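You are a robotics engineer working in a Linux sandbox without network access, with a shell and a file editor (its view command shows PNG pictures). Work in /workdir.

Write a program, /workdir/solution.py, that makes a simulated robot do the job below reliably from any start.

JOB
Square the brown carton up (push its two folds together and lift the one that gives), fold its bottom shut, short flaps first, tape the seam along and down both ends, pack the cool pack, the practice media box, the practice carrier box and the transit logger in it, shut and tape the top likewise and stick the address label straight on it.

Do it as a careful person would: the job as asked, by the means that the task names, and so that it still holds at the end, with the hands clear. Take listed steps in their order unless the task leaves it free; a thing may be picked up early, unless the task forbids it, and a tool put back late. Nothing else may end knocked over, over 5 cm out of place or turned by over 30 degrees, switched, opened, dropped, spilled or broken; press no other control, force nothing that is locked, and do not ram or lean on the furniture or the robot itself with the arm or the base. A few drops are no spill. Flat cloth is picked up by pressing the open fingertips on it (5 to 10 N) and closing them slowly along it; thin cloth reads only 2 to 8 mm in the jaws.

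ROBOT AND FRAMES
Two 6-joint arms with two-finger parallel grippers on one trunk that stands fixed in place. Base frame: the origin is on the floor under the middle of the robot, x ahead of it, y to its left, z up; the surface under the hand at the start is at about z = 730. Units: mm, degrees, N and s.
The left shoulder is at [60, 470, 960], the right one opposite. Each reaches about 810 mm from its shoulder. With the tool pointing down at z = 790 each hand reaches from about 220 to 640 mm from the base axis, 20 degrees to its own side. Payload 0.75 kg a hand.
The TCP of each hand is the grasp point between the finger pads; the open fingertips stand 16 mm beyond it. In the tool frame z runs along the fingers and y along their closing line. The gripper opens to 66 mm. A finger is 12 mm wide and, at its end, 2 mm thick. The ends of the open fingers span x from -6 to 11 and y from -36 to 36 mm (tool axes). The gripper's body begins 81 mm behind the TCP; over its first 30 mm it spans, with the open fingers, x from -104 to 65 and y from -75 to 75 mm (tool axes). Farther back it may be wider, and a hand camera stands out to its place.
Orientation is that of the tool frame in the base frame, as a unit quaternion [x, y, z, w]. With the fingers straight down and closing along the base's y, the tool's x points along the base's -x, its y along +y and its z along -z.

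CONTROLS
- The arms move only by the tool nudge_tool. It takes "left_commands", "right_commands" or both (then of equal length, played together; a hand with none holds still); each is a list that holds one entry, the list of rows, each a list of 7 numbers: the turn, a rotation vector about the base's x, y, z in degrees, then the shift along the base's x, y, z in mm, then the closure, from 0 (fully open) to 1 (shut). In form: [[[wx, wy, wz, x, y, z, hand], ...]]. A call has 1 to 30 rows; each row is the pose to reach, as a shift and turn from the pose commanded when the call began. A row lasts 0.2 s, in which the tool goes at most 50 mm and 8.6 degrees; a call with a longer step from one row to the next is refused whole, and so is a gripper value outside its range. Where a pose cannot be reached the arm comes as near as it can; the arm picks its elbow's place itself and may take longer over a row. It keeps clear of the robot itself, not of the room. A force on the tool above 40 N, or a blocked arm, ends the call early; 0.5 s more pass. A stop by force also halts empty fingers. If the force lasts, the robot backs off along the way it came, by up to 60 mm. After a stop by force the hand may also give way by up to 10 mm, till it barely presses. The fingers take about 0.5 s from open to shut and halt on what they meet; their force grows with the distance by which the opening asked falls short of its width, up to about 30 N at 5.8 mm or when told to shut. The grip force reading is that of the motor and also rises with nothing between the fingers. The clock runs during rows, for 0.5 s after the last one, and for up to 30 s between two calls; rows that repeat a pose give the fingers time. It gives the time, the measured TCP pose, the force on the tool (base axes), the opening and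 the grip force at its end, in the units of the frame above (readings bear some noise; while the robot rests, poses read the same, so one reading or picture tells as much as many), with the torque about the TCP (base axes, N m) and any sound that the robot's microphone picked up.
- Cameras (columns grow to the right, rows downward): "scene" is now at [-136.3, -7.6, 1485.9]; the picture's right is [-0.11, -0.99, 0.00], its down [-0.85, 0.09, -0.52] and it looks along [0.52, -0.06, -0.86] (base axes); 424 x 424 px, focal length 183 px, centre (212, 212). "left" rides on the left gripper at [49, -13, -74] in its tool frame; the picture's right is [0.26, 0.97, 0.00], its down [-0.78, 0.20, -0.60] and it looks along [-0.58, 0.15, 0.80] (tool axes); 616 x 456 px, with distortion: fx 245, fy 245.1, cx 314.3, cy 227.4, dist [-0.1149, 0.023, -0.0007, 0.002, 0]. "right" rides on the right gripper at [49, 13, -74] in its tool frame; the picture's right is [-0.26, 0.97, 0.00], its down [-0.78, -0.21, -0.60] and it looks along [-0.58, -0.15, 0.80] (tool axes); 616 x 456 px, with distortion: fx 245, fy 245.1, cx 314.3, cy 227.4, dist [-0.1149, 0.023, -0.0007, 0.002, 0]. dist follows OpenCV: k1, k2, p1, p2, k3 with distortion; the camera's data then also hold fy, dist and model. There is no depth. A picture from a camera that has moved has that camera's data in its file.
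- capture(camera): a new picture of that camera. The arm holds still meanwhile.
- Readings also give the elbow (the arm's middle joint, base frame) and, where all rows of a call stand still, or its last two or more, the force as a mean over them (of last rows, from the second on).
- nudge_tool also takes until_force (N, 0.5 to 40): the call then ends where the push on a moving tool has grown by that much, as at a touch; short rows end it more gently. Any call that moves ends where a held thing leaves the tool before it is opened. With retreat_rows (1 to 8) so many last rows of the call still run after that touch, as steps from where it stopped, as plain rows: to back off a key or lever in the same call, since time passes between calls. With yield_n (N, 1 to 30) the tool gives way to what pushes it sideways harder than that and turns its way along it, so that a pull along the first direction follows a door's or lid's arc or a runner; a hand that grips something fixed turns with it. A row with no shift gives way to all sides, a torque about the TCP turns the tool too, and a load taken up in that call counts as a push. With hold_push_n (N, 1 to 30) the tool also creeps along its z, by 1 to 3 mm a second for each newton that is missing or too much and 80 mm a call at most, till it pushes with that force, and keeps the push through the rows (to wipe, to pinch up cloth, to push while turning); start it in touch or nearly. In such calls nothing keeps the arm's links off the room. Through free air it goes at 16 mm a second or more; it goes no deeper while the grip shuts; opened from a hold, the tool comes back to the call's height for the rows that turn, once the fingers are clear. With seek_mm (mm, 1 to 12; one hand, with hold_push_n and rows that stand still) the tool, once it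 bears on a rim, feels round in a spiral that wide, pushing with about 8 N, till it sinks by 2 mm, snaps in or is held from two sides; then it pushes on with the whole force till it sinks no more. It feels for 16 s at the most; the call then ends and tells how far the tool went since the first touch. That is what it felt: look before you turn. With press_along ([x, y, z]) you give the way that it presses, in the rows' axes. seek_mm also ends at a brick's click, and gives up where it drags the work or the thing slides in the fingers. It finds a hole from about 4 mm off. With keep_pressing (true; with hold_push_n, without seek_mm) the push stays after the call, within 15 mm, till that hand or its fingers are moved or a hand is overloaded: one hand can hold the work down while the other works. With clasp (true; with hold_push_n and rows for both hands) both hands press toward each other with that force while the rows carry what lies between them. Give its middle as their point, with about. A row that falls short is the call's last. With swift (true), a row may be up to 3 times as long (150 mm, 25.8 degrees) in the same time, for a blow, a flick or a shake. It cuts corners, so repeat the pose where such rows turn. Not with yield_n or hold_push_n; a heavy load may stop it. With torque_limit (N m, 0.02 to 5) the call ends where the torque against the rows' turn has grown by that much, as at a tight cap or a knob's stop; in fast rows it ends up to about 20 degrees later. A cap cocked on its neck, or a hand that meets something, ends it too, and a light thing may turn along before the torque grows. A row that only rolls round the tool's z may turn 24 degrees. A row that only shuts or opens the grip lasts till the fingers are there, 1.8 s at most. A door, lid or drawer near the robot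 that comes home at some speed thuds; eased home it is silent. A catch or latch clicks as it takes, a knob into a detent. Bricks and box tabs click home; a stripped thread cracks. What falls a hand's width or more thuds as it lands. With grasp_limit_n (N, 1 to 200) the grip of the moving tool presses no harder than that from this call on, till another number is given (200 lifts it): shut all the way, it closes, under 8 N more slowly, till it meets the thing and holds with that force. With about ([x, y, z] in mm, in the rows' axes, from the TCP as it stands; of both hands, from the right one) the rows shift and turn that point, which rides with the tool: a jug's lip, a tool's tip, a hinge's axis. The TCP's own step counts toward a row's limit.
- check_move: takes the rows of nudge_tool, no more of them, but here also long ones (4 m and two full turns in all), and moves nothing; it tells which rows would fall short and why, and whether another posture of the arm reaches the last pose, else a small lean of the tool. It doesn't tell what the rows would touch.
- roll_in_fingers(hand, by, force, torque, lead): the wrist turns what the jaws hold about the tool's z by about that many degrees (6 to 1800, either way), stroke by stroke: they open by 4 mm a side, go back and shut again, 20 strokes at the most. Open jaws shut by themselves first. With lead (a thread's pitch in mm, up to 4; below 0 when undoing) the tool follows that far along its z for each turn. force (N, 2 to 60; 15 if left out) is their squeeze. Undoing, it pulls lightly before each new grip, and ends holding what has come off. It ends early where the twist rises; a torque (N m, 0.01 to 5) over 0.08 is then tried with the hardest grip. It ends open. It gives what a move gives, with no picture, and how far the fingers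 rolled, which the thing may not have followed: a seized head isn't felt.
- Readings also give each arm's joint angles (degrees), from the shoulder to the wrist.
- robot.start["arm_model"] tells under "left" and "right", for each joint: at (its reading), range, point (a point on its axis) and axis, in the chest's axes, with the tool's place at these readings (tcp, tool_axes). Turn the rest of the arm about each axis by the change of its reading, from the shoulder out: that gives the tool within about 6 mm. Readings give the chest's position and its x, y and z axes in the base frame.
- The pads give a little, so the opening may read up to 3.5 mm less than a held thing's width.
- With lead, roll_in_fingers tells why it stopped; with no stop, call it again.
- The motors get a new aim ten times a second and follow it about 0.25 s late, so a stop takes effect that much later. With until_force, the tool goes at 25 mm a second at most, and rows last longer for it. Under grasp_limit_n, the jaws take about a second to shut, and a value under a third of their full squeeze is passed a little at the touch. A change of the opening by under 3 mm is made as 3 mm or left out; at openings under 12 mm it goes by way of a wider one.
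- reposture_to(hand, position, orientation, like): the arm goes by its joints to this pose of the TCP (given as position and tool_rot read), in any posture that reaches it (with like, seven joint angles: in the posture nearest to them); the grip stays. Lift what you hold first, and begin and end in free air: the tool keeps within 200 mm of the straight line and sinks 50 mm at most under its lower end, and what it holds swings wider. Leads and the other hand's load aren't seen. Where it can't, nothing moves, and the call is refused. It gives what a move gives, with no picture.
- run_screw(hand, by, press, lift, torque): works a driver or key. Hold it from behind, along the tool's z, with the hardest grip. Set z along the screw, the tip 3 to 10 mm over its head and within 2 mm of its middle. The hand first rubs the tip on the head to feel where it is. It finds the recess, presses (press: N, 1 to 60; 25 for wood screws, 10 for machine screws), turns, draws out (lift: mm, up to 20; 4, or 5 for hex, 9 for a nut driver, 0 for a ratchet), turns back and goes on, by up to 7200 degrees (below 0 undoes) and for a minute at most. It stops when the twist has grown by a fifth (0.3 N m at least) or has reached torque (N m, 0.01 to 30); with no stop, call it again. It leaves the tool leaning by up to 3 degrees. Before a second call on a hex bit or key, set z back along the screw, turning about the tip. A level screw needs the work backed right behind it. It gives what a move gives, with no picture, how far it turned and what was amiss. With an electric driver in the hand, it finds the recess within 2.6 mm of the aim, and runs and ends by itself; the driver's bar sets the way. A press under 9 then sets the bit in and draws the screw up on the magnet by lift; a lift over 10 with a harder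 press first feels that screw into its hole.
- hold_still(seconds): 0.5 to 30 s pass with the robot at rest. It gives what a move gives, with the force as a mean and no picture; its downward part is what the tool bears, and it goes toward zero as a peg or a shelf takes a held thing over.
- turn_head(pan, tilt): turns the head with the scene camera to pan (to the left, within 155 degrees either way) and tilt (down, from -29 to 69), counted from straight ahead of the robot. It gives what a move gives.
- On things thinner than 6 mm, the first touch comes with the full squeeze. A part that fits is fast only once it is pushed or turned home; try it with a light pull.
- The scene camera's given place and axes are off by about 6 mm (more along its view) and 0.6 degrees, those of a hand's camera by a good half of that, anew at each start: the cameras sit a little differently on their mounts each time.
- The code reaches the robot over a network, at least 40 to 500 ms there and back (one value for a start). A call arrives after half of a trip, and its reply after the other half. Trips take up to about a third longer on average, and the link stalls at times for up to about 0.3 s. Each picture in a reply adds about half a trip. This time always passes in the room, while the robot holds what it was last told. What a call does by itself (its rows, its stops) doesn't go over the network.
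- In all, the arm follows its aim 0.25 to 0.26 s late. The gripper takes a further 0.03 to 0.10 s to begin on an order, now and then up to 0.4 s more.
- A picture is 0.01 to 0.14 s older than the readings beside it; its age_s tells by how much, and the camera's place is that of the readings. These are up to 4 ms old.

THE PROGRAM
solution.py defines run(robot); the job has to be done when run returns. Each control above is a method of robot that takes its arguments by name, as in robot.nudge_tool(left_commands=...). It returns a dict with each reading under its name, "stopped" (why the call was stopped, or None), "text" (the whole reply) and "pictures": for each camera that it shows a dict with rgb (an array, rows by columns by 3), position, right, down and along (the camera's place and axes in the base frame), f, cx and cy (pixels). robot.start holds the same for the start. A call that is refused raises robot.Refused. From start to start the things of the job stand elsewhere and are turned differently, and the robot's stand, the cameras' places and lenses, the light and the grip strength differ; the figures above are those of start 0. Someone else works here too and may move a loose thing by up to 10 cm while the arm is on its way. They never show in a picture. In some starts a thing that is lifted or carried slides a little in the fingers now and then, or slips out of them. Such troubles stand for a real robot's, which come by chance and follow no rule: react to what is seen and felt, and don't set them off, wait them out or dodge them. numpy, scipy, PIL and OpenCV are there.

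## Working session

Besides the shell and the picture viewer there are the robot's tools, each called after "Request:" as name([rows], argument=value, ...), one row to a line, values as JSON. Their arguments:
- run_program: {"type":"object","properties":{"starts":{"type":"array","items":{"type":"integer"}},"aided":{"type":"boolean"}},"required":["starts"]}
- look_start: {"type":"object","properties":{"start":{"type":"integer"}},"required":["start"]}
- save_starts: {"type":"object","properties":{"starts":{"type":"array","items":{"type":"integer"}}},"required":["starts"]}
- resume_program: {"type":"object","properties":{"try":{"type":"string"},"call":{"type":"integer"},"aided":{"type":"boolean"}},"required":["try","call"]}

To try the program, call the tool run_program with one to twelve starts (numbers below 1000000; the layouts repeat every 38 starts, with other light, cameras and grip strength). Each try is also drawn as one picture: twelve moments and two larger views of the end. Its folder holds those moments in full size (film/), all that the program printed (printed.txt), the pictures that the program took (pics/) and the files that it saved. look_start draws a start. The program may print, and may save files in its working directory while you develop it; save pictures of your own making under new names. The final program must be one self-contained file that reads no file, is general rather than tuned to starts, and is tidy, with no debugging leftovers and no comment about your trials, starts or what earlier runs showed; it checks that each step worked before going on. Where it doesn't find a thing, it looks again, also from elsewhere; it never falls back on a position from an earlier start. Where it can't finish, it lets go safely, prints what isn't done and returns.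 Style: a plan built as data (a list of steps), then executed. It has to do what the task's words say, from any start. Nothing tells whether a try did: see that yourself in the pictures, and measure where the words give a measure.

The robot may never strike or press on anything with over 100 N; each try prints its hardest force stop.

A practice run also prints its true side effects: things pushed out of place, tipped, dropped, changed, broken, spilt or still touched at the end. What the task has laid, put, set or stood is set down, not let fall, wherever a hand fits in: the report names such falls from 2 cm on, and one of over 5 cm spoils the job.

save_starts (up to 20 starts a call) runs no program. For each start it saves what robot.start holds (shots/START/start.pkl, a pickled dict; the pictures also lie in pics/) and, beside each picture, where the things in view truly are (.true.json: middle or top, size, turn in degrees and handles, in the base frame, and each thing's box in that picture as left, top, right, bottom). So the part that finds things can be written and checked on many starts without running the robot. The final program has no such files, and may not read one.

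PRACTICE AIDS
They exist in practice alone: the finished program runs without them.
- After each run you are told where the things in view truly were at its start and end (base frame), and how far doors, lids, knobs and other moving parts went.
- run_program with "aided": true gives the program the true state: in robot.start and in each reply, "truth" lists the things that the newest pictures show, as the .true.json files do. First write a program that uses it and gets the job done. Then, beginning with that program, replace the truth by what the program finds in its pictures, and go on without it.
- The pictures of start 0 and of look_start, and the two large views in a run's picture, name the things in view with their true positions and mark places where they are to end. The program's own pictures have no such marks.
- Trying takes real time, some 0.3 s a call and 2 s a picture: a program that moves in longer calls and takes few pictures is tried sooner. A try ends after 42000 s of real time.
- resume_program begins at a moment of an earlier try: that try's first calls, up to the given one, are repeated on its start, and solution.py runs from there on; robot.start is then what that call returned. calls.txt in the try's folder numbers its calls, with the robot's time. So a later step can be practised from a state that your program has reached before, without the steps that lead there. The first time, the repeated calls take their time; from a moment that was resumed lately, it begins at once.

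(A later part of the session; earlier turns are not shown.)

```bash
cd /workdir && cat src/i_label.py src/z_plan.py
```

```text
# ---------------------------------------------------------------- the label

LABEL_SPOT = vec(-6, 0, 0)  # on the carton's top
PINCH = vec(-46, 22, 0)  # where the fingertips hold the label
HANG = vec(24, -40, 72)  # where they are, from there, when the drooping label's lowest corner touches down
LABEL_SWING = 3  # degrees by which it turns as it is laid down
FEEDER_TOP = 76


def pinching(label, heading, back=0.0, up=0.0, grip=SHUT, pitch=42):
    """The right hand at the label's corner, one finger above it and one below."""
    return label.tip(PINCH + Z * up - rot_z(heading) @ X * back, frame(rot_z(heading) @ rot_y(pitch) @ X, -X), grip=grip)


def hanging(label, heading, share, up=9.0):
    """The hand on its way to lay the label down, with so much of that way still to go."""
    return pinching(label, heading, 0, up).shifted(label.R @ (HANG * (share ** 2, share ** 2, share)))


def pressing(arm, label, x=110, z=70, force=0.0):
    return {arm: label.tip((x, 0, z), rot_z(-115) @ sideways(arm, 52), -Z * force, SHUT)}


def label_spot(box):
    return Place(*box.lid.world(LABEL_SPOT)[:2], box.yaw + 90, box.lid.z)


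def see_label(job):
    """How far the label's lengthwise and its crosswise lines are turned against the carton. They agree if it lies flat."""
    view, = job.rig.look(job.rig.left)
    x, y = np.meshgrid(np.arange(-68, 68, 0.5), np.arange(-85, 85, 0.5))
    top = job.box.lid.world(np.dstack([x, y, 0 * x]))
    paper = sample(evidence(view, "brown"), view, top) < -0.5
    if paper.sum() / 4 < 1500:
        raise Trouble("the address label is not on the carton")
    slope_y, slope_x = np.gradient(cv2.GaussianBlur(sample(channels(view)[2], view, top), (0, 0), 2))
    directions, weights = bearing(slope_y, slope_x) % 180, slope_x ** 2 + slope_y ** 2
    votes = np.histogram(directions, 180, (0, 180), weights=weights)[0]
    turns = np.arange(-40, 40)
    smooth = sum(np.roll(votes, by) * (6 - abs(by)) for by in range(-5, 6))
    return [turns[smooth[turns + square].argmax()] + 0.5 for square in (0, 90)]


def take_label(job):
    rig, arm = job.rig, job.rig.right

    def heading(place):
        def room(angle):
            points = arm.surface(pinching(raised(place, FEEDER_TOP), angle, 40))
            return min(STAND_PLATE.gap(points), 32)

        return max((-85, -95, -105, -115), key=room)

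    def hand(place, back, up, grip=closure(31), pitch=55):
        return {arm: pinching(raised(place, FEEDER_TOP), heading(place), back, up, grip, pitch)}

    place = job.approach(LABEL, lambda place: hand(place, -10, 115, OPEN, 62))
    rig.move(hand(place, 38, 45), hand(place, 38, 0), speed=14)
    rig.settle(arm)
    rig.move(hand(place, 0, 0), speed=5)
    rig.settle(arm)
    rig.move(hand(place, 0, 3, SHUT), hold=5)
    rig.move(hand(place, 0, 125, SHUT), speed=7)
    if fit(LABEL.model, place[:3], (3, 3, 3), rig.look("scene", arm), pull=40)[1] > LABEL.likeness:
        raise Trouble("the address label has stayed on its feeder")
    job.held[arm] = LABEL, place, heading(place)
    arm.carried = corners((0, -55, -80), (85, 25, 0)) @ place.R.T @ arm.goal.R + Z * FINGER


def return_label(job):
    """If the label is still in the hand, lay it back on its feeder."""
    rig, arm = job.rig, job.rig.right
    if arm in job.held and job.held[arm][0] is LABEL:
        _, place, heading = job.held.pop(arm)
        feeder = raised(place, FEEDER_TOP)
        way = [{arm: hanging(feeder, heading, share)} for share in np.linspace(1, 0, 9)]
        job.travel({arm: hanging(feeder, heading, 1, 45)}, speed=20, turn=4)
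        rig.move(*way, speed=5)
        arm.load, arm.carried = NO_LOAD
        rig.move(*({arm: pinching(feeder, heading, back, up, 0.75)} for back, up in ((0, 14), (45, 18), (45, 120))), speed=6)


def stick_label(job):
    """The right hand lays the label down; the left one holds it there while the right one lets go."""
    rig, (left, right) = job.rig, job.rig.arms

    def laying(share, up=9.0):
        return {right: hanging(aim, heading, share, up)}

    def leaving(back, up):
        return {right: pinching(aim, heading, back, up, 0.75)}

    if right not in job.held:
        take_label(job)
    heading = job.held[right][2]
    for _ in range(3):
        spot = label_spot(job.see_box())
        aim = spot._replace(yaw=spot.yaw - LABEL_SWING)
        job.travel({**laying(1, 45), **pressing(left, spot)}, speed=20, turn=4)
        if label_spot(job.box.fitted(rig.look("scene"))[0]).distance(spot) < 14:
            break
        job.park(left, right)
    rig.move(laying(1, 22), speed=8)
    rig.settle(right)
    rig.move(*map(laying, np.linspace(1, 0, 9)), speed=4)
    for _ in range(2):
        lengthwise, crosswise = see_label(job)
        if abs(lengthwise) < 1.5 + abs(lengthwise - crosswise) / 8:
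            break
        aim = aim._replace(yaw=aim.yaw - lengthwise)
        rig.move(laying(0.1), laying(0), speed=4, turn=2)
    rig.move(pressing(left, spot, 25, 25), speed=15)
    rig.move(pressing(left, spot, 25, -2, 9), speed=5, hold=3)
    del job.held[right]
    job.box = job.box._replace(brown=0.7)
    right.load, right.carried = NO_LOAD
    rig.move(leaving(0, 14), hold=2)
    rig.move(leaving(45, 18), speed=4)
    rig.move({**leaving(60, 90), **pressing(left, spot)}, speed=12)
    job.park(right)
    see_label(job)


def smooth_label(job):
    """Press the label on all over."""
    rig, (left, right) = job.rig, job.rig.arms

    def hand(box, x, z, force=0.0):
        return {right: label_spot(box).tip((x, 4, z), rot_z(-90) @ sideways(right, 20), -Z * force, closure(44))}

    box = job.approach(None, lambda box: {**pressing(left, label_spot(box)), **hand(box, -90, 50)})
    for x in (42, 14, -14, -42):
        rig.move(hand(box, x, 15), speed=20)
        rig.move(hand(box, x, -2, 8), speed=7, hold=2)
        rig.move(hand(box, x, 18), speed=10)
    rig.move(hand(box, -90, 50), speed=15)
    job.see_box()
    if abs(np.mean(see_label(job))) > 8:
        raise Trouble("the address label sits askew")


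# ---------------------------------------------------------------- the plan

def stand_back(job):
    job.park(*job.rig.arms)


Step = namedtuple("Step", "name action arguments tries", defaults=((), 3))
PLAN = [
    Step("calibrate and find the things", survey),
    Step("open the flat carton", open_up, tries=5),
    Step("square it up", square_up),
    Step("stand it bottom up", stand_up),
    Step("fold the short bottom flaps", fold_short_flaps),
    Step("fold the far bottom flap", fold_far_flap),
    Step("fold the near bottom flap", fold_near_flap),
    Step("tape the bottom", tape_seam, tries=5),
    Step("turn the carton over", turn_over),
    Step("spread the top flaps", spread_flaps),
    Step("pack the cool pack", pack, (COOL_PACK, 50, 7, 0, -14)),
    Step("pack the practice media box", pack, (MEDIA_BOX, -55, 7, 25, 15)),
    Step("pack the practice carrier box", pack, (CARRIER_BOX, 50, 7 + COOL_PACK.height, 0, -14)),
    Step("pack the transit logger", pack, (LOGGER, -52, 7 + MEDIA_BOX.height, 25, 12)),
    Step("fold the short top flaps", fold_short_flaps),
    Step("fold the far top flap", fold_far_flap),
    Step("fold the near top flap", fold_near_flap),
    Step("tape the top", tape_seam, tries=5),
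    Step("stick the address label on", stick_label),
    Step("smooth the label down", smooth_label, tries=2),
    Step("take the hands clear", stand_back),
]


def let_go(job):
    """Put down what the hands hold and take them clear of the work."""
    rig = job.rig
    for arm, (thing, place, pose) in list(job.held.items()):
        if not len(arm.carried) or thing is not LABEL and arm.gap < 8:
            x, y, _ = ZERO if thing is LABEL else arm.now.p - pose.p
            job.places[thing] = place._replace(x=place.x + x, y=place.y + y)
            job.gun_fell |= thing is GUN
            arm.load, arm.carried = NO_LOAD
            del job.held[arm]
    grips = {arm: SHUT if arm in job.held else min(arm.goal.grip, closure(arm.gap + 12)) for arm in rig.arms}
    rig.move({arm: arm.now.gripping(grips[arm]) for arm in rig.arms}, speed=8)
    rig.move({arm: arm.goal.shifted(Z * 8 - arm.goal.R[:, 2] * 25) for arm in rig.arms}, speed=8)
    rig.move({arm: arm.goal.shifted(Z * np.clip(1000 - arm.goal.p[2], 0, 90) + Y * 25 * arm.side) for arm in rig.arms}, speed=15)
    for arm, (thing, place, pose) in list(job.held.items()):
        if thing is GUN:
            put_gun_back(job)
        elif thing is not LABEL:
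            job.travel({arm: pose.shifted(Z * 65).gripping(SHUT)}, speed=16, turn=4)
            set_down(job, arm, place, pose)
    job.park(*rig.arms)
    if job.gun_fell:
        fetch_fallen_gun(job)


def take_stock(job):
    """See what has become of the carton."""
    if job.box:
        job.box = job.box.fitted(job.rig.look("scene", *job.rig.arms), shear=4)[0]
        if not job.box.pitch and not job.held:
            inspect(job)


def succeeds(name, action, *arguments):
    try:
        action(*arguments)
    except Exception as trouble:  # whatever has gone wrong, the hands have to let go
        print(f"{name}: {trouble}")
        return False
    return True


def recover(job):
    if any(succeeds("letting go", let_go, job) for _ in range(3)):
        succeeds("looking again", take_stock, job)


def perform(job, step):
    for job.attempt in range(step.tries):
        if succeeds(step.name, step.action, job, *step.arguments):
            return True
        recover(job)
    return False


def run(robot):
    job = Job(robot)
    for index, step in enumerate(PLAN):
        if not perform(job, step):
            succeeds("putting the label back", return_label, job)
            succeeds("standing back", stand_back, job)
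            print("Not done:", "; ".join(step.name for step in PLAN[index:]))
            return
    print("Done.")
```

```bash
cd /workdir && cat src/f_job.py src/g_carton.py
```

```text
# ---------------------------------------------------------------- what is known, and keeping it up to date

LEAFLET_ZONE = Block(ROOM, (665, -420, 0), (999, 330, 275))
CALIBRATION_POSTURES = (((55, 10, 60, 5, 80, 45), (50, -10, 60, -20, 85, 95)),
                        ((50, -10, 125, -40, 45, -20), (60, -5, 140, -95, 70, 45)),
                        ((35, 5, 70, 0, 65, -10), (55, 0, 130, -65, 60, 60)),
                        ((15, -20, 125, 45, 35, -10), (40, 15, 70, -20, 45, 55)),
                        ((-10, -20, 110, 70, 80, 15), (10, -15, 80, 0, 70, 25)),
                        ((-5, 5, 60, 55, 105, 20), (10, -25, 120, 55, 70, 20)))
LOOKOUTS = {"left": (((330, 380, 1080), (430, 280, 740)), ((400, 290, 1100), (470, 110, 740)), ((380, 520, 1060), (400, 450, 740))),
            "right": (((330, -470, 1080), (420, -440, 760)), ((400, -380, 1100), (450, -260, 740)), ((360, -620, 1060), (380, -580, 780)))}


class Job:
    """The robot, and where the things are."""

    def __init__(self, robot):
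        self.rig = Rig(robot)
        self.places = {}
        self.box = None
        self.held = {}  # for each arm that holds something, how to put it down again
        self.moved_aside = set()
        self.attempt = 0
        self.slant = 26.5  # at which the end walls of the half opened carton are thought to stand
        self.taped = False  # whether tape holds the upper flaps shut
        self.gun_fell = False
        self.heap = 0  # how much higher than planned things may lie in the carton
        self.flat_spot = self.folding_spot = self.table_edge = self.gun_home = self.gun = None

    def obstacles(self, but=None):
        blocks = [block for thing, place in self.places.items() if thing is not but for block in thing.blocks(place)]
        return [LEAFLET_ZONE, *blocks] + ([self.box.block()] if self.box else [])

    def travel(self, station, **pace):
        self.rig.travel(station, self.obstacles(), **pace)

    def park(self, *arms, lookout=0):
        poses = {arm: camera_at(arm, *np.array(LOOKOUTS[arm.name][lookout]), Y * arm.side) for arm in arms}
        self.travel({arm: pose.gripping(SHUT if arm in self.held else OPEN) for arm, pose in poses.items()})

    def find(self, thing, *arms, retreat=()):
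        """Look for a thing from where the hands are and, if need be, from elsewhere."""
        for lookout in (None, 1, 2, 0):
            if lookout == 1:
                self.rig.move(*retreat, speed=20)
            if lookout is not None:
                self.park(*arms, lookout=lookout)
            place = locate(thing, self.rig.look("scene", *arms), self.places.get(thing))
            if place:
                self.places[thing] = place
                return place
        raise Trouble(f"the {thing.name} is not to be seen")

    def see_box(self, **steps):
        box, agreement = self.box.fitted(self.rig.look("scene", *(arm for arm in self.rig.arms if arm not in self.held)), **steps)
        if agreement < 0.78:
            raise Trouble("the carton does not stand as it should")
        self.box = box
        return box

    def approach(self, thing, *stations, within=2.0, **steps):
        """Go up to a thing (None is the opened carton) by way of stations, each a function of the thing's place.

        The thing is looked at from each station. If it has been moved, the hands go back and begin anew.
        """
        for _ in range(5):
            trail = []
            for station in stations:
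                before = self.places[thing] if thing else self.box
                poses = station(before)
                if trail:
                    self.rig.move(poses, speed=20 if len(trail) == 1 else 10)
                else:
                    self.travel(poses)
                now = self.find(thing, *poses, retreat=trail[::-1]) if thing else self.see_box(**steps)
                there = all(norm(arm.goal.p - pose.p) < 20 for arm, pose in poses.items())
                if not there or Place(*now[:3]).distance(Place(*before[:3])) > (12 if trail else 25):
                    break
                if trail:
                    if any(arm.miss() > 12 for arm in poses):
                        raise Trouble("something is in the hands' way")
                    self.rig.settle(*poses, within=within, tries=2)
                trail.append(poses)
            else:
                return now
            if there:
                self.rig.move(*trail[::-1], speed=20)
        raise Trouble("things keep moving")


def survey(job):
    rig = job.rig
    views = rig.look(*rig.arms)
    for postures in CALIBRATION_POSTURES:
        rig.travel({arm: arm.pose(vec(*q), OPEN) for arm, q in zip(rig.arms, postures)}, [])
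        views += rig.look(*rig.arms)
    half_view = bearing(200, rig.robot.start["pictures"]["scene"]["f"])
    rig.read(rig.robot.turn_head(pan=-5, tilt=float(71 - half_view)))  # the lens resolves best near its edge
    job.park(*rig.arms)
    views += rig.look("scene", *rig.arms)
    if calibrate(list(rig.cameras.values()), views) > 0.6:
        raise Trouble("the cameras do not agree")
    for arm in rig.arms:
        arm.read(rig.reply)
        arm.start_afresh(OPEN)
    for view in views[-3:]:
        view.camera.white = table_colour(view)
    for thing, arm in [(FLAT, rig.left), (GUN, rig.right), (LABEL, rig.right), *((item, rig.left) for item in ITEMS)]:
        job.places[thing] = locate(thing, [view for view in views[-3:] if view.camera.arm in (arm, None)]) or job.find(thing, arm)
    choose_spots(job)


def choose_spots(job):
    job.gun_home = job.places[GUN]
    roll = job.gun_home.world(GUN_HUB)
    job.flat_spot = Place(390, max(roll[1] + 363, -45), 0)
    job.folding_spot = Place(365, max(job.flat_spot.y - 25, -40), 3)
    job.table_edge = max(job.places[item].y + item.width / 2 for item in ITEMS) + 35


# ---------------------------------------------------------------- handling the things to pack

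Grasp = namedtuple("Grasp", "turn lean offset")  # about the vertical, about the closing line, and along the item


def hand_on(item, place, grasp, roll=0.0):
    R = rot_y(roll) @ rot_x(-grasp.lean) @ rot_z(-90) @ DOWN
    point = (0, grasp.offset, min(max(item.height, 22), 32))
    return place._replace(yaw=place.yaw + grasp.turn).pose(point, R, grip=closure(item.width + 14))


def easiest(job, item, choices):
    """Of pairs of place and grasp, the one that leaves the left hand most room: that room, the pair, the hand's pose."""
    arm, blocks, rated = job.rig.left, job.obstacles(but=item), []
    for (place, grasp), roll in itertools.product(choices, (0, 12, -12)):
        pose = hand_on(item, place, grasp, roll)
        points = hand_points(pose.grip) @ pose.R.T + pose.p
        reach = min(min(arm.margin(q), q[4] - 14) for q in (arm.joints(pose), arm.joints(pose.shifted(Z * 75)))) - 3
        room = min(8, reach, STAND_PLATE.gap(points) - 28, *(block.gap(points) + 3 for block in blocks))
        rated.append((room - 0.3 * abs(roll) - 0.05 * abs(grasp.lean) + 0.01 * reach, room, place, grasp, pose))
    return max(rated, key=lambda entry: entry[0])[1:]


def pick(job, item, grasps):
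    """Take an item off the table with the left hand. Gives the grasp used."""
    rig, arm = job.rig, job.rig.left
    first = grasp = None

    def above(place):
        nonlocal first, grasp
        _, first, grasp, pose = easiest(job, item, [(place, choice) for choice in grasps])
        return {arm: pose.shifted(Z * 75)}

    def lower(by):
        return lambda place: {arm: easiest(job, item, [(place.aligned(first), grasp)])[3].shifted(Z * by)}

    place = job.approach(item, above, lower(32), lower(0))
    pose = arm.goal
    rig.move({arm: pose.gripping(SHUT)}, hold=4, grasp_limit_n=10)
    check_hold(arm, item)
    del job.places[item]
    job.held[arm] = item, place, pose
    arm.carried = (place.world(corners(*item.bulk[0])) - pose.p) @ pose.R
    arm.load = (1.0, ZERO)
    rig.move({arm: arm.goal.shifted(Z * 75)}, speed=15)
    check_hold(arm, item)
    return grasp


def check_hold(arm, item):
    if not -6 < arm.gap - item.width < 4:
        raise Trouble(f"the {item.name} is not squarely in the fingers")


def set_down(job, arm, place, pose):
    """Lower what the hand holds onto its place from just above the pose, let go and rise."""
    rig = job.rig
    rig.move({arm: pose.shifted(Z * 14).gripping(SHUT)}, speed=14)
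    rig.settle(arm, tries=2)
    with contextlib.suppress(Overload):
        rig.move({arm: pose.gripping(SHUT)}, speed=5)
    job.places[job.held.pop(arm)[0]] = place
    arm.load, arm.carried = NO_LOAD
    rig.move({arm: arm.goal.gripping(pose.grip)}, hold=2, grasp_limit_n=200)
    rig.move({arm: pose.shifted(Z * 75)}, speed=18)


def footprint(item, place):
    return place.world(skin(*item.bulk[0], pitch=25))


def move_aside(job, item, keep_clear):
    """Put an item on a free and handy part of the table."""
    others = job.obstacles(but=item)

    def room(place):
        points = footprint(item, place)
        gaps = [min(block.gap(points) for block in others) - 18, min(block.gap(points) for block in keep_clear),
                job.table_edge - points[:, 1].max(), points[:, 0].min() - 270]
        return min(*gaps, 20) + 0.1 * min(gaps[0], 40) - 0.01 * abs(place.x - 420)

    spots = itertools.product(range(310, 571, 20), range(230, int(job.table_edge), 15), (0, 45, 90, 135))
    spots = sorted(itertools.starmap(Place, spots), key=room)[-4:]
    grasp = pick(job, item, [Grasp(turn, lean, 0) for turn in (90, -90) for lean in (0, 15, -15, 30, -30)])
    _, spot, _, pose = easiest(job, item, [(spot._replace(yaw=spot.yaw + turn), grasp) for spot in spots for turn in (0, 180)])
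    job.travel({job.rig.left: pose.shifted(Z * 65).gripping(SHUT)}, speed=30)
    check_hold(job.rig.left, item)
    set_down(job, job.rig.left, spot, pose)
    job.moved_aside.add(item)


def working_room(job):
    """Where the carton and the left hand need to be."""
    y = job.flat_spot.y
    return [Block(ROOM, (0, -300, -50), (540, max(y + 175, 200), 300)), Block(ROOM, (0, -300, 28), (500, y + 310, 300)),
            Block(ROOM, (305, -300, 16), (420, job.folding_spot.y + 275, 300))]


def clear_room(job):
    keep_clear = working_room(job) + [Block(place, (-135, -258, -50), (135, 120, 99)) for place in sliding_way(job)[1:]]
    for item in sorted(ITEMS, key=lambda item: -item.height):
        depth = -min(block.gap(footprint(item, job.places[item])) for block in keep_clear)
        if depth > (25 if item in job.moved_aside else 4):
            move_aside(job, item, keep_clear)


def pack(job, item, y, floor, lean, offset):
    """Put an item into the carton, y along it and floor above the table."""
    rig, arm = job.rig, job.rig.left
    grasps = [Grasp(turn, lean, offset) for turn in (90, -90)]
    if job.attempt and (job.box.holds(job.places[item], 22) or job.box.holds(job.find(item, arm))):
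        del job.places[item]
        job.heap = 14
        return
    floor += job.heap
    if easiest(job, item, [(job.places[item], grasp) for grasp in grasps])[0] < 0:
        move_aside(job, item, working_room(job)[:1])
    pick(job, item, grasps)

    def berth(box):
        return Place(*box.middle.world((0, y, 0))[:2], box.yaw, floor)

    def inside(box, lift=0.0, tip=0.0):
        pose = hand_on(item, berth(box), Grasp(0, lean + tip, offset))
        return pose.shifted(Z * lift).gripping(SHUT) if lift else pose

    over = 222 - floor
    box = job.approach(None, lambda box: {arm: inside(box, over, 12)}, near=8, far=8)
    check_hold(arm, item)
    rig.move({arm: inside(box, over - 45, 4)}, speed=20)
    rig.settle(arm)
    rig.move({arm: inside(box, 60)}, speed=20)
    pose = inside(box)
    set_down(job, arm, berth(box), pose)
    rig.move({arm: inside(box, over - 45, 4).gripping(pose.grip)}, {arm: inside(box, over, 12).gripping(pose.grip)})
    del job.places[item]


# ---------------------------------------------------------------- opening the flat carton

def sliding_way(job):
    """Places through which the flat carton gets to its spot without brushing the tape gun."""
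    start = job.places[FLAT]
    gun = job.places[GUN].world(np.vstack([disc(124, 27, 5, 53)[0], skin((-62, 0, 5), (70, 11, 5))]))
    way = [start]
    for share in np.linspace(0, 1, 7)[1:]:
        place = start.toward(job.flat_spot, share)
        while FLAT.blocks(place)[0].gap(gun) < 8:
            place = place._replace(y=place.y + 3)
        way.append(place)
    return way


def slide_flat(job):
    rig = job.rig

    def hands(place, start, z, press=0.0, drag=0.0):
        station = {}
        for arm, along in zip(rig.arms, (78, -130)):
            spot = (np.clip(0.5 * (390 - start.world((0, along, 0))[0]), -35, 50), along, z)
            x, y, _ = max((end.world(spot) - arm.shoulder for end in (start, job.flat_spot)), key=norm)
            R = rot_z(bearing(y, x) - start.yaw / 2) @ rot_y(-np.clip((np.hypot(x, y) - 535) / 3.5, 6, 28)) @ DOWN
            onward = unit(job.flat_spot.world(spot) - start.world(spot)) @ place.R
            station[arm] = place.tip(spot, R, onward * drag - Z * press)
        return station

    for _ in range(4):
        clear_room(job)
        start = job.approach(FLAT, lambda place: hands(place, place, 85))
        if start.distance(job.flat_spot) < 16:
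            return
        way = sliding_way(job)
        rig.move(hands(start, start, 28), speed=20)
        rig.move(hands(start, start, 10, 4), speed=6)
        rig.move(*(hands(place, start, 10, 4, 3) for place in way), speed=9, turn=2.5)
        rig.move(hands(way[-1], start, 85), speed=15)
        job.places[FLAT] = way[-1]
        job.find(FLAT, *rig.arms)
    raise Trouble("the flat carton does not follow the fingers")


def buckle(job):
    """Push the folds together and lift the right one. Gives the carton's place and where the folds' fingers stood."""
    rig, (left, right) = job.rig, job.rig.arms

    def hands(flat, left_tip, right_tip, left_force=ZERO, right_force=ZERO):
        return {left: flat.tip(left_tip, sideways(left, 22), left_force), right: flat.tip(right_tip, sideways(right, 0), right_force)}

    def tips():
        return [flat.local(arm.now.tip) * (0, 1, 1) for arm in rig.arms]

    flat = job.approach(FLAT, *(lambda flat, z=z: hands(flat, (0, 126, z), (0, -280, z)) for z in (85, 22)))
    if flat.distance(job.flat_spot) > 25:
        raise Trouble("the flat carton is off its spot")
    rig.move(hands(flat, (0, 126, 0), (0, -280, -3), (0, 0, -5)), speed=5)
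    pin, heel = tips()
    if max(pin[2], heel[2]) > 7:
        raise Trouble("a finger came down on the carton")
    rig.move(hands(flat, pin, heel + Z * 4, (0, 0, -8)))
    heel[1] = pin[1] - 388

    def squeeze(push, lift=0, press=0):
        return hands(flat, pin, heel + (0, lift ** 2 / 500, lift), (0, -0.7 * push, -10), (0, push, -press))

    rig.move(squeeze(3, 4), squeeze(4, press=5), squeeze(8, press=4), speed=3.5)
    heel = tips()[1]
< truncated lines 329-340 >
    """Raise the fold that has given till the carton stays open."""
    rig, (left, right) = job.rig, job.rig.arms

    def fold(angle, push=0.0, off=ZERO):
        c, s = cos_sin(angle)
        return {right: flat.tip(heel + (0, 150 * (1 - c), 150 * s - angle / 10) + off, sideways(right, 0), Y * push)}

    if not job.box:
        slide_flat(job)
        flat, pin, heel = buckle(job)
        del job.places[FLAT]
        job.box = Box(*flat.world((0, pin[1] - 195, 0))[:2], flat.yaw, 0, -90, -64, 0, 0, 0, 0, ON_FLAPS).resting()
        rig.move({left: flat.tip(pin, sideways(left, 28), (0, -1, -5)), **fold(38, 2)}, speed=8)
        rig.move(*(fold(angle, 1) for angle in (45, 56, 67, 80, 67, 56, 45)), speed=12)
        rig.move({left: flat.tip(pin + (0, 15, 40), sideways(left, 28)), **fold(45, off=(0, -45, 15))}, speed=12)
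    job.box, agreement = job.box.fitted(rig.look("scene", *rig.arms), shear=8)
    if job.box.shear < -74 or agreement < 0.85:
        job.box, job.places[FLAT] = None, job.flat_spot
        raise Trouble("the carton has stayed flat")


def square_up(job):
    """Bend the lying carton as far past square as it goes, for it springs back.

    The right hand pushes its upper corner against the left hand at its lower one. Before that has to make way,
    the right hand bears down, so that the table holds the carton.
    """
    rig, (left, right) = job.rig, job.rig.arms

    def base(box):
        return Place(*box.middle.world(-Y * HALF_WIDTH * cos_sin(box.shear)[1])[:2], box.yaw)

    def pin(box, off=ZERO, press=0.0):
        return {left: base(box).tip(vec(0, 127, 4) + off, sideways(left, 37), -press * vec(0, 0.2, 1))}

    def corner(box, angle, off=ZERO, force=ZERO):
        c, s = cos_sin(angle)
        return {right: base(box).tip(vec(0, -105 - 146 * c, 150 * s - 12) + off, rot_x(21) @ DOWN, force, finger=-1)}

    def leaning(box, y, shear):
        return box._replace(**Place(*base(box).world(Y * y)[:2], box.yaw)._asdict(), shear=shear).resting()

    def squat(box):
        return max(box.shear + 82, job.slant)

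    def hands(out, up):
        return lambda box: {**pin(box, (0, out / 3, up + 20)), **corner(box, squat(box), (0, -out, up))}

    if job.attempt and abs(job.see_box(shear=8).shear) < 20:
        return
    if abs(base(job.box).y - job.flat_spot.y) > 110:
        raise Trouble("the carton has slid too near the other things")
    box = job.approach(None, hands(40, 50), hands(21, 0), shear=8)
    rig.move(pin(box, press=3.5), speed=5)
    rig.move(*(corner(box, angle, force=Y) for angle in np.linspace(squat(box), 89, 6)), speed=9)
    off = ZERO
    for _ in range(6):
        span = base(box).local(left.now.tip)[1] - base(box).local(right.now.tip)[1]
        lack = vec(0, span - 196, 26 - (right.now.p[2] - right.goal.p[2]))
        if lack.max() < 4:
            break
        off = off + np.clip(lack, 0, 10) * (0, 0.8, -1)
        rig.move(corner(box, 89, off, Y), speed=4)
    height = right.now.p[2]
    rig.move(*(pin(box, way) for way in ((0, 12, 8), (0, 70, 80), (0, 180, 200))), speed=20)
    missed = lack[2] > 12
    if missed or right.now.p[2] < height - 8:
        rig.move(corner(box, 75, (0, -10, 20)), corner(box, 90, (0, -80, 60)), speed=12)
        job.slant += -5 if missed else 4
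        job.box = box if missed else leaning(box, 30, -55)
        raise Trouble("the carton's corner is not under the finger")
    rig.move(*(corner(box, angle, off + Z * max(0.7 * (angle - 115), 0), Y) for angle in np.linspace(96, 137, 7)), speed=8)
    rig.move(corner(box, 125, Z * 26), corner(box, 95, (0, -15, 44)), corner(box, 90, (0, -80, 60)), speed=12)
    job.box = leaning(box, -15, -12)
    if abs(job.see_box(shear=6).shear) > 25:
        raise Trouble("the carton sprang back out of square")


# ---------------------------------------------------------------- carrying the carton between the hands

def clasp(arm, middle, turn, tilt, gap=0.0, force=0.0, spot=ZERO, roll=0.0, spin=0.0, grip=OPEN):
    """Fingertips against an end wall of the carton, which is turned by turn about its middle."""
    R = turn @ rot_y(roll) @ sideways(arm, 90 - tilt) @ rot_z(spin)
    inward = -arm.side * turn[:, 1]
    edge = np.clip(29 * R[:, 0] @ inward, -5, 5)
    return middle.pose(turn @ spot - inward * (HALF_LENGTH + gap), R, vec(edge, 0, FINGER), inward * force, grip)


def raised(place, by):
    return place._replace(z=place.z + by)


def stand_up(job):
    """Turn the lying carton so that its bottom flaps point up."""
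    rig, (left, right) = job.rig, job.rig.arms

    def hands(middle, angle, gap=0.0, force=7.0):
        shared = dict(middle=middle, turn=rot_y(angle), gap=gap, force=0 if gap else force, spot=Z * 26)
        return {left: clasp(left, tilt=16, roll=-45, **shared),
                right: clasp(right, tilt=16 * (1 - angle / 45), roll=45, spin=180, **shared)}

    start = job.approach(None, lambda box: hands(raised(box.middle, 80), 0, 60), lambda box: hands(box.middle, 0, 25), shear=4).middle
    end = job.folding_spot._replace(z=ON_FLAPS)
    rig.move(hands(start, 0), speed=6)
    rig.move(hands(raised(start, 30), 0), speed=10)
    rig.move(*(hands(raised(end, 50), angle) for angle in range(0, 91, 15)), hands(raised(end, 12), 90), speed=14, turn=5)
    rig.move(hands(raised(end, -3), 90), speed=4)
    rig.move(hands(end, 90, 25), hands(raised(end, 120), 90, 90), speed=15)
    job.box = job.box._replace(**end._asdict(), pitch=0)
    job.see_box(shear=4)


def slide_box(job, spot, within):
    """Slide the standing carton to a spot."""
    rig = job.rig

    def hands(middle, gap=0.0):
        relief = np.clip(3 * (job.box.yaw - 18), 0, 45)  # keeps the left wrist off its stops
        return {arm: clasp(arm, middle, rot_z(job.box.shear), tilt, gap, 0 if gap else 6, Z * (33 - roll / 2), roll, 180)
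                for arm, tilt, roll in zip(rig.arms, (16, 26), (relief, 0))}

    for _ in range(3):
        if job.box.middle.distance(spot) < within:
            return
        start = job.approach(None, lambda box: hands(raised(box.middle, 70), 55), lambda box: hands(box.middle, 22)).middle
        end = spot._replace(z=start.z)
        rig.move(hands(start), speed=6)
        rig.move(hands(raised(start, 3)), hands(raised(end, 3)), speed=8, turn=2)
        rig.move(hands(end), speed=5)
        rig.move(hands(end, 25), hands(raised(end, 70), 55), speed=15)
        job.box = job.box._replace(**end._asdict())
        job.see_box()
    if job.box.middle.distance(spot) > 2 * within:
        raise Trouble("the carton does not slide to its spot")


def turn_over(job):
    """Set the carton on its taped bottom: the left hand turns it, the shut right one is the pivot."""
    rig, (left, right) = job.rig, job.rig.arms

    def hands(middle, angle, gap=0.0):
        force, turn = 0 if gap else 7, rot_y(-angle) @ rot_z(job.box.shear)
        pivot = turn @ (0, -HALF_LENGTH, -19) + Y * HALF_LENGTH
        return {left: clasp(left, middle, turn, 14 * cos_sin(angle)[0], gap, force, Z * -19),
                right: clasp(right, middle, np.eye(3), 14, gap, force, pivot, spin=180, grip=SHUT)}

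    start = job.approach(None, lambda box: hands(raised(box.middle, 100), 0, 70), lambda box: hands(box.middle, 0, 25)).middle
    end = job.folding_spot._replace(z=ON_BOTTOM)
    high = end._replace(z=180)
    rig.move(hands(start, 0), speed=6)
    rig.move(hands(raised(start, 40), 0), hands(high, 0), speed=10, turn=2)
    rig.move(*(hands(high, angle) for angle in range(15, 181, 15)), turn=5)
    rig.move(hands(raised(end, 15), 180), speed=10)
    rig.move(hands(raised(end, -2), 180), speed=4)
    rig.move(hands(raised(end, 4), 180, 25), hands(raised(end, 160), 180, 70), speed=15)
    job.box, job.taped = Box(*end, 0, -job.box.shear, 0, 0, 0, 0, ON_BOTTOM), False
    job.see_box()


# ---------------------------------------------------------------- the flaps

LOCKING = 19  # from this fold on, a long flap keeps the short ones down


def inspect(job):
    """Look at the carton from both ends, to see how far its flaps are folded."""
    job.travel({arm: job.box.lid.tip((0, 185 * arm.side, 55), sideways(arm, 80)) for arm in job.rig.arms})
    views, free = job.rig.look("scene", *job.rig.arms), dict.fromkeys(FLAPS, 24)
    box, agreement = job.box.fitted(views, **free)
    if agreement < 0.9:
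        raise Trouble("the carton does not stand as it should")
    if not job.taped:
        upright = box._replace(near=min(box.near, 0), far=min(box.far, 0))
        box = box.or_else(upright.fitted(views, x=0, y=0, yaw=0, near=16, far=16)[0], views)
    job.box = box._replace(**{flap: min(getattr(box, flap), 90) for flap in FLAPS})
    return views


def spread_flaps(job):
    """Bend the long flaps outward, to let the hand in."""
    rig = job.rig

    def hands(box, angle, back=0.0, up=0.0):
        c, s = cos_sin(angle)
        station = {}
        for arm in rig.arms:
            mirror = vec(-arm.side, 1, 1)
            outward = vec(c, 0, -s) * mirror
            point = vec(75 + 55 * s, 0, 55 * c + up) * mirror - outward * (back + 4)
            R = rot_y(arm.side * (12 - angle / 10)) @ sideways(arm, 40)
            station[arm] = box.rim.tip(point, R, ZERO if back else outward * 4.5, SHUT)
        return station

    box = job.approach(None, lambda box: hands(box, 0, 16, 70))
    rig.move(hands(box, 0, 16), speed=25)
    rig.settle(*rig.arms)
    rig.move(*(hands(box, angle) for angle in (0, 15, 30, 45)), speed=8)
    rig.move(hands(box, 5, 10), hands(box, 0, 12, 70), speed=15)
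    job.box = box._replace(near=-14, far=-14)
    inspect(job)
    if max(job.box.near, job.box.far) > -6:
        raise Trouble("the long flaps do not stay apart")


def fold_short_flaps(job):
    rig = job.rig

    def hands(box, angle, out=0.0, up=0.0):
        radius = np.interp(angle, (30, 60, 90, 120), (55, 52, 42, 36)) + up
        lean = np.interp(angle, (0, 30, 60, 90, 120), (78, 55, 30, 22, 18))
        c, s = cos_sin(angle)
        off = out + 3 + 5 * abs(cos_sin(angle + lean)[0])
        push = 0 if out else (40 + 1.5 * angle) / radius
        return {arm: box.rim.tip((0, arm.side * (110 - radius * s + off * c), radius * c + off * s - 3.75), sideways(arm, lean),
                                 -push * vec(0, arm.side * c, s)) for arm in rig.arms}

    slide_box(job, job.folding_spot, 30)
    box = job.approach(None, lambda box: hands(box, 0, 60, 20), lambda box: hands(box, 0, 22), shear=3, near=8, far=8)
    rig.move(*(hands(box, angle) for angle in range(0, 91, 10)), speed=8, turn=4)
    rig.move(hands(box, 108), speed=4)
    rig.move(hands(box, 90), hands(box, 60), hands(box, 45, 20), hands(box, 40, 50, 80), speed=15)
    job.box = box._replace(left=50, right=50, shear=np.clip(box.shear, -2.4, 2.4))
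    inspect(job)
    if min(job.box.left, job.box.right) < 33:
        raise Trouble("the short flaps do not stay folded")


def on_long_flap(box, side, angle, y, R, radius=56.0, off=0.0, press=0.0, finger=0):
    """Fingertips on the outside of the near (-1) or far (1) long flap, bending it to the angle, or off it."""
    c, s = cos_sin(angle)
    outward = vec(side * c, 0, s)
    point = vec(side * (77 - radius * s), y, radius * c) + outward * (3 + off)
    force = ZERO if off else -outward * min(45 + 2.9 * angle, 226) / radius - Z * press
    return box.rim.tip(point, R, force, OPEN if finger else SHUT, finger)


def fold_far_flap(job):
    """Both hands hold the short flaps down while the right one rolls the far flap over them; the left one creases it."""
    rig, (left, right) = job.rig, job.rig.arms

    def near_hand(box, point, lean=55, force=ZERO):
        return {left: box.rim.tip(point, rot_z(-14) @ sideways(left, lean), force)}

    def far_hand(box, point, roll=0, force=ZERO):
        return {right: box.rim.tip(point, rot_y(-min(1.1 * roll, 22)) @ sideways(right, 52) @ rot_z(-roll), force, finger=-1)}

    def astride(box, y, z):
        near, far = (55 * cos_sin(min(fold, 0))[1] for fold in (box.near, box.far))
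        return {**near_hand(box, (near - 74, y, z + 5)), **far_hand(box, (34 - far, -y, z))}

    def crease(angle, radius=56, **contact):
        return {left: on_long_flap(box, 1, angle, 25, sideways(left, 12), radius, finger=-1, **contact)}

    if job.box.far > LOCKING:
        return
    slide_box(job, job.folding_spot, 35)
    box = job.approach(None, lambda box: astride(box, 120, 110), near=8, far=8)
    rig.move(astride(box, 84, 50), speed=20)
    rig.move({**near_hand(box, (-74, 84, 26)), **far_hand(box, (25, -86, 22))}, speed=8)
    rig.settle(left, right, tries=2)
    rig.move({**near_hand(box, (-74, 84, -8), force=(0, 0, -10)), **far_hand(box, (25, -86, -8), 0, (0, 0, -11))}, speed=8)
    rig.move(*(far_hand(box, (25, -86, -8), roll, (-roll / 30, 0, -11)) for roll in (20, 40, 57)), turn=4)
    rig.move(near_hand(box, (-70, 84, 90), 40), crease(45, off=35), speed=15)
    rig.move(crease(45, off=12), speed=12)
    rig.settle(left)
    rig.move(crease(45), crease(60, press=1.5), speed=6)
    rig.bear_down(left)
    rig.move(*(far_hand(box, (x, -86, -8), roll, (0, 0, -1)) for x, roll in ((20, 40), (18, 18))), turn=4)
    rig.move(far_hand(box, (14, -90, 8), 18), far_hand(box, (5, -140, 16), 18), speed=6)
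    rig.move({**crease(75, 54, press=2), **far_hand(box, (5, -160, 25), 18)}, crease(90, 52, press=5), speed=6)
    rig.move(crease(70, 54), crease(45, off=5), near_hand(box, (5, 45, 90), 25), speed=12)
    job.box = box._replace(far=47, left=88, right=88)
    inspect(job)
    if job.box.far <= LOCKING:
        raise Trouble("the far flap does not stay over the short ones")


def fold_near_flap(job):
    """The left hand holds the far flap and with it the carton down, the right one folds."""
    rig, (left, right) = job.rig, job.rig.arms

    def hand(arm, box, angle, **contact):
        return {arm: on_long_flap(box, arm.side, angle, 30 * arm.side, sideways(arm, 28), **contact)}

    def hands(box, off):
        return {**hand(left, box, min(box.far, 44), off=off), **hand(right, box, box.near, off=1.6 * off)}

    def sweep(arm, start, press, creased=False):
        return [hand(arm, box, angle, radius=62 - angle / 9, press=press * (angle == 90), off=float(creased and angle < 75))
                for angle in np.linspace(start, 90, 6)]

    slide_box(job, job.folding_spot, 40)
    box = job.approach(None, lambda box: {arm: pose.shifted(Z * 40) for arm, pose in hands(box, 18).items()}, near=6)
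    rig.move(hands(box, 12), speed=15)
    rig.settle(left, right, tries=2)
    rig.move(hands(box, 0.5), *sweep(left, 50, 6, creased=True), speed=5)
    rig.move(*sweep(right, box.near, 3), speed=7)
    rig.move(*({**hand(left, box, angle, off=off), **hand(right, box, angle, off=off)} for angle, off in ((70, 0), (45, 8), (30, 50))),
             speed=12)
    job.box = box._replace(near=47, far=47)
    inspect(job)
    if min(job.box.near, job.box.far) < 38:
        raise Trouble("the long flaps spring back too far")
```

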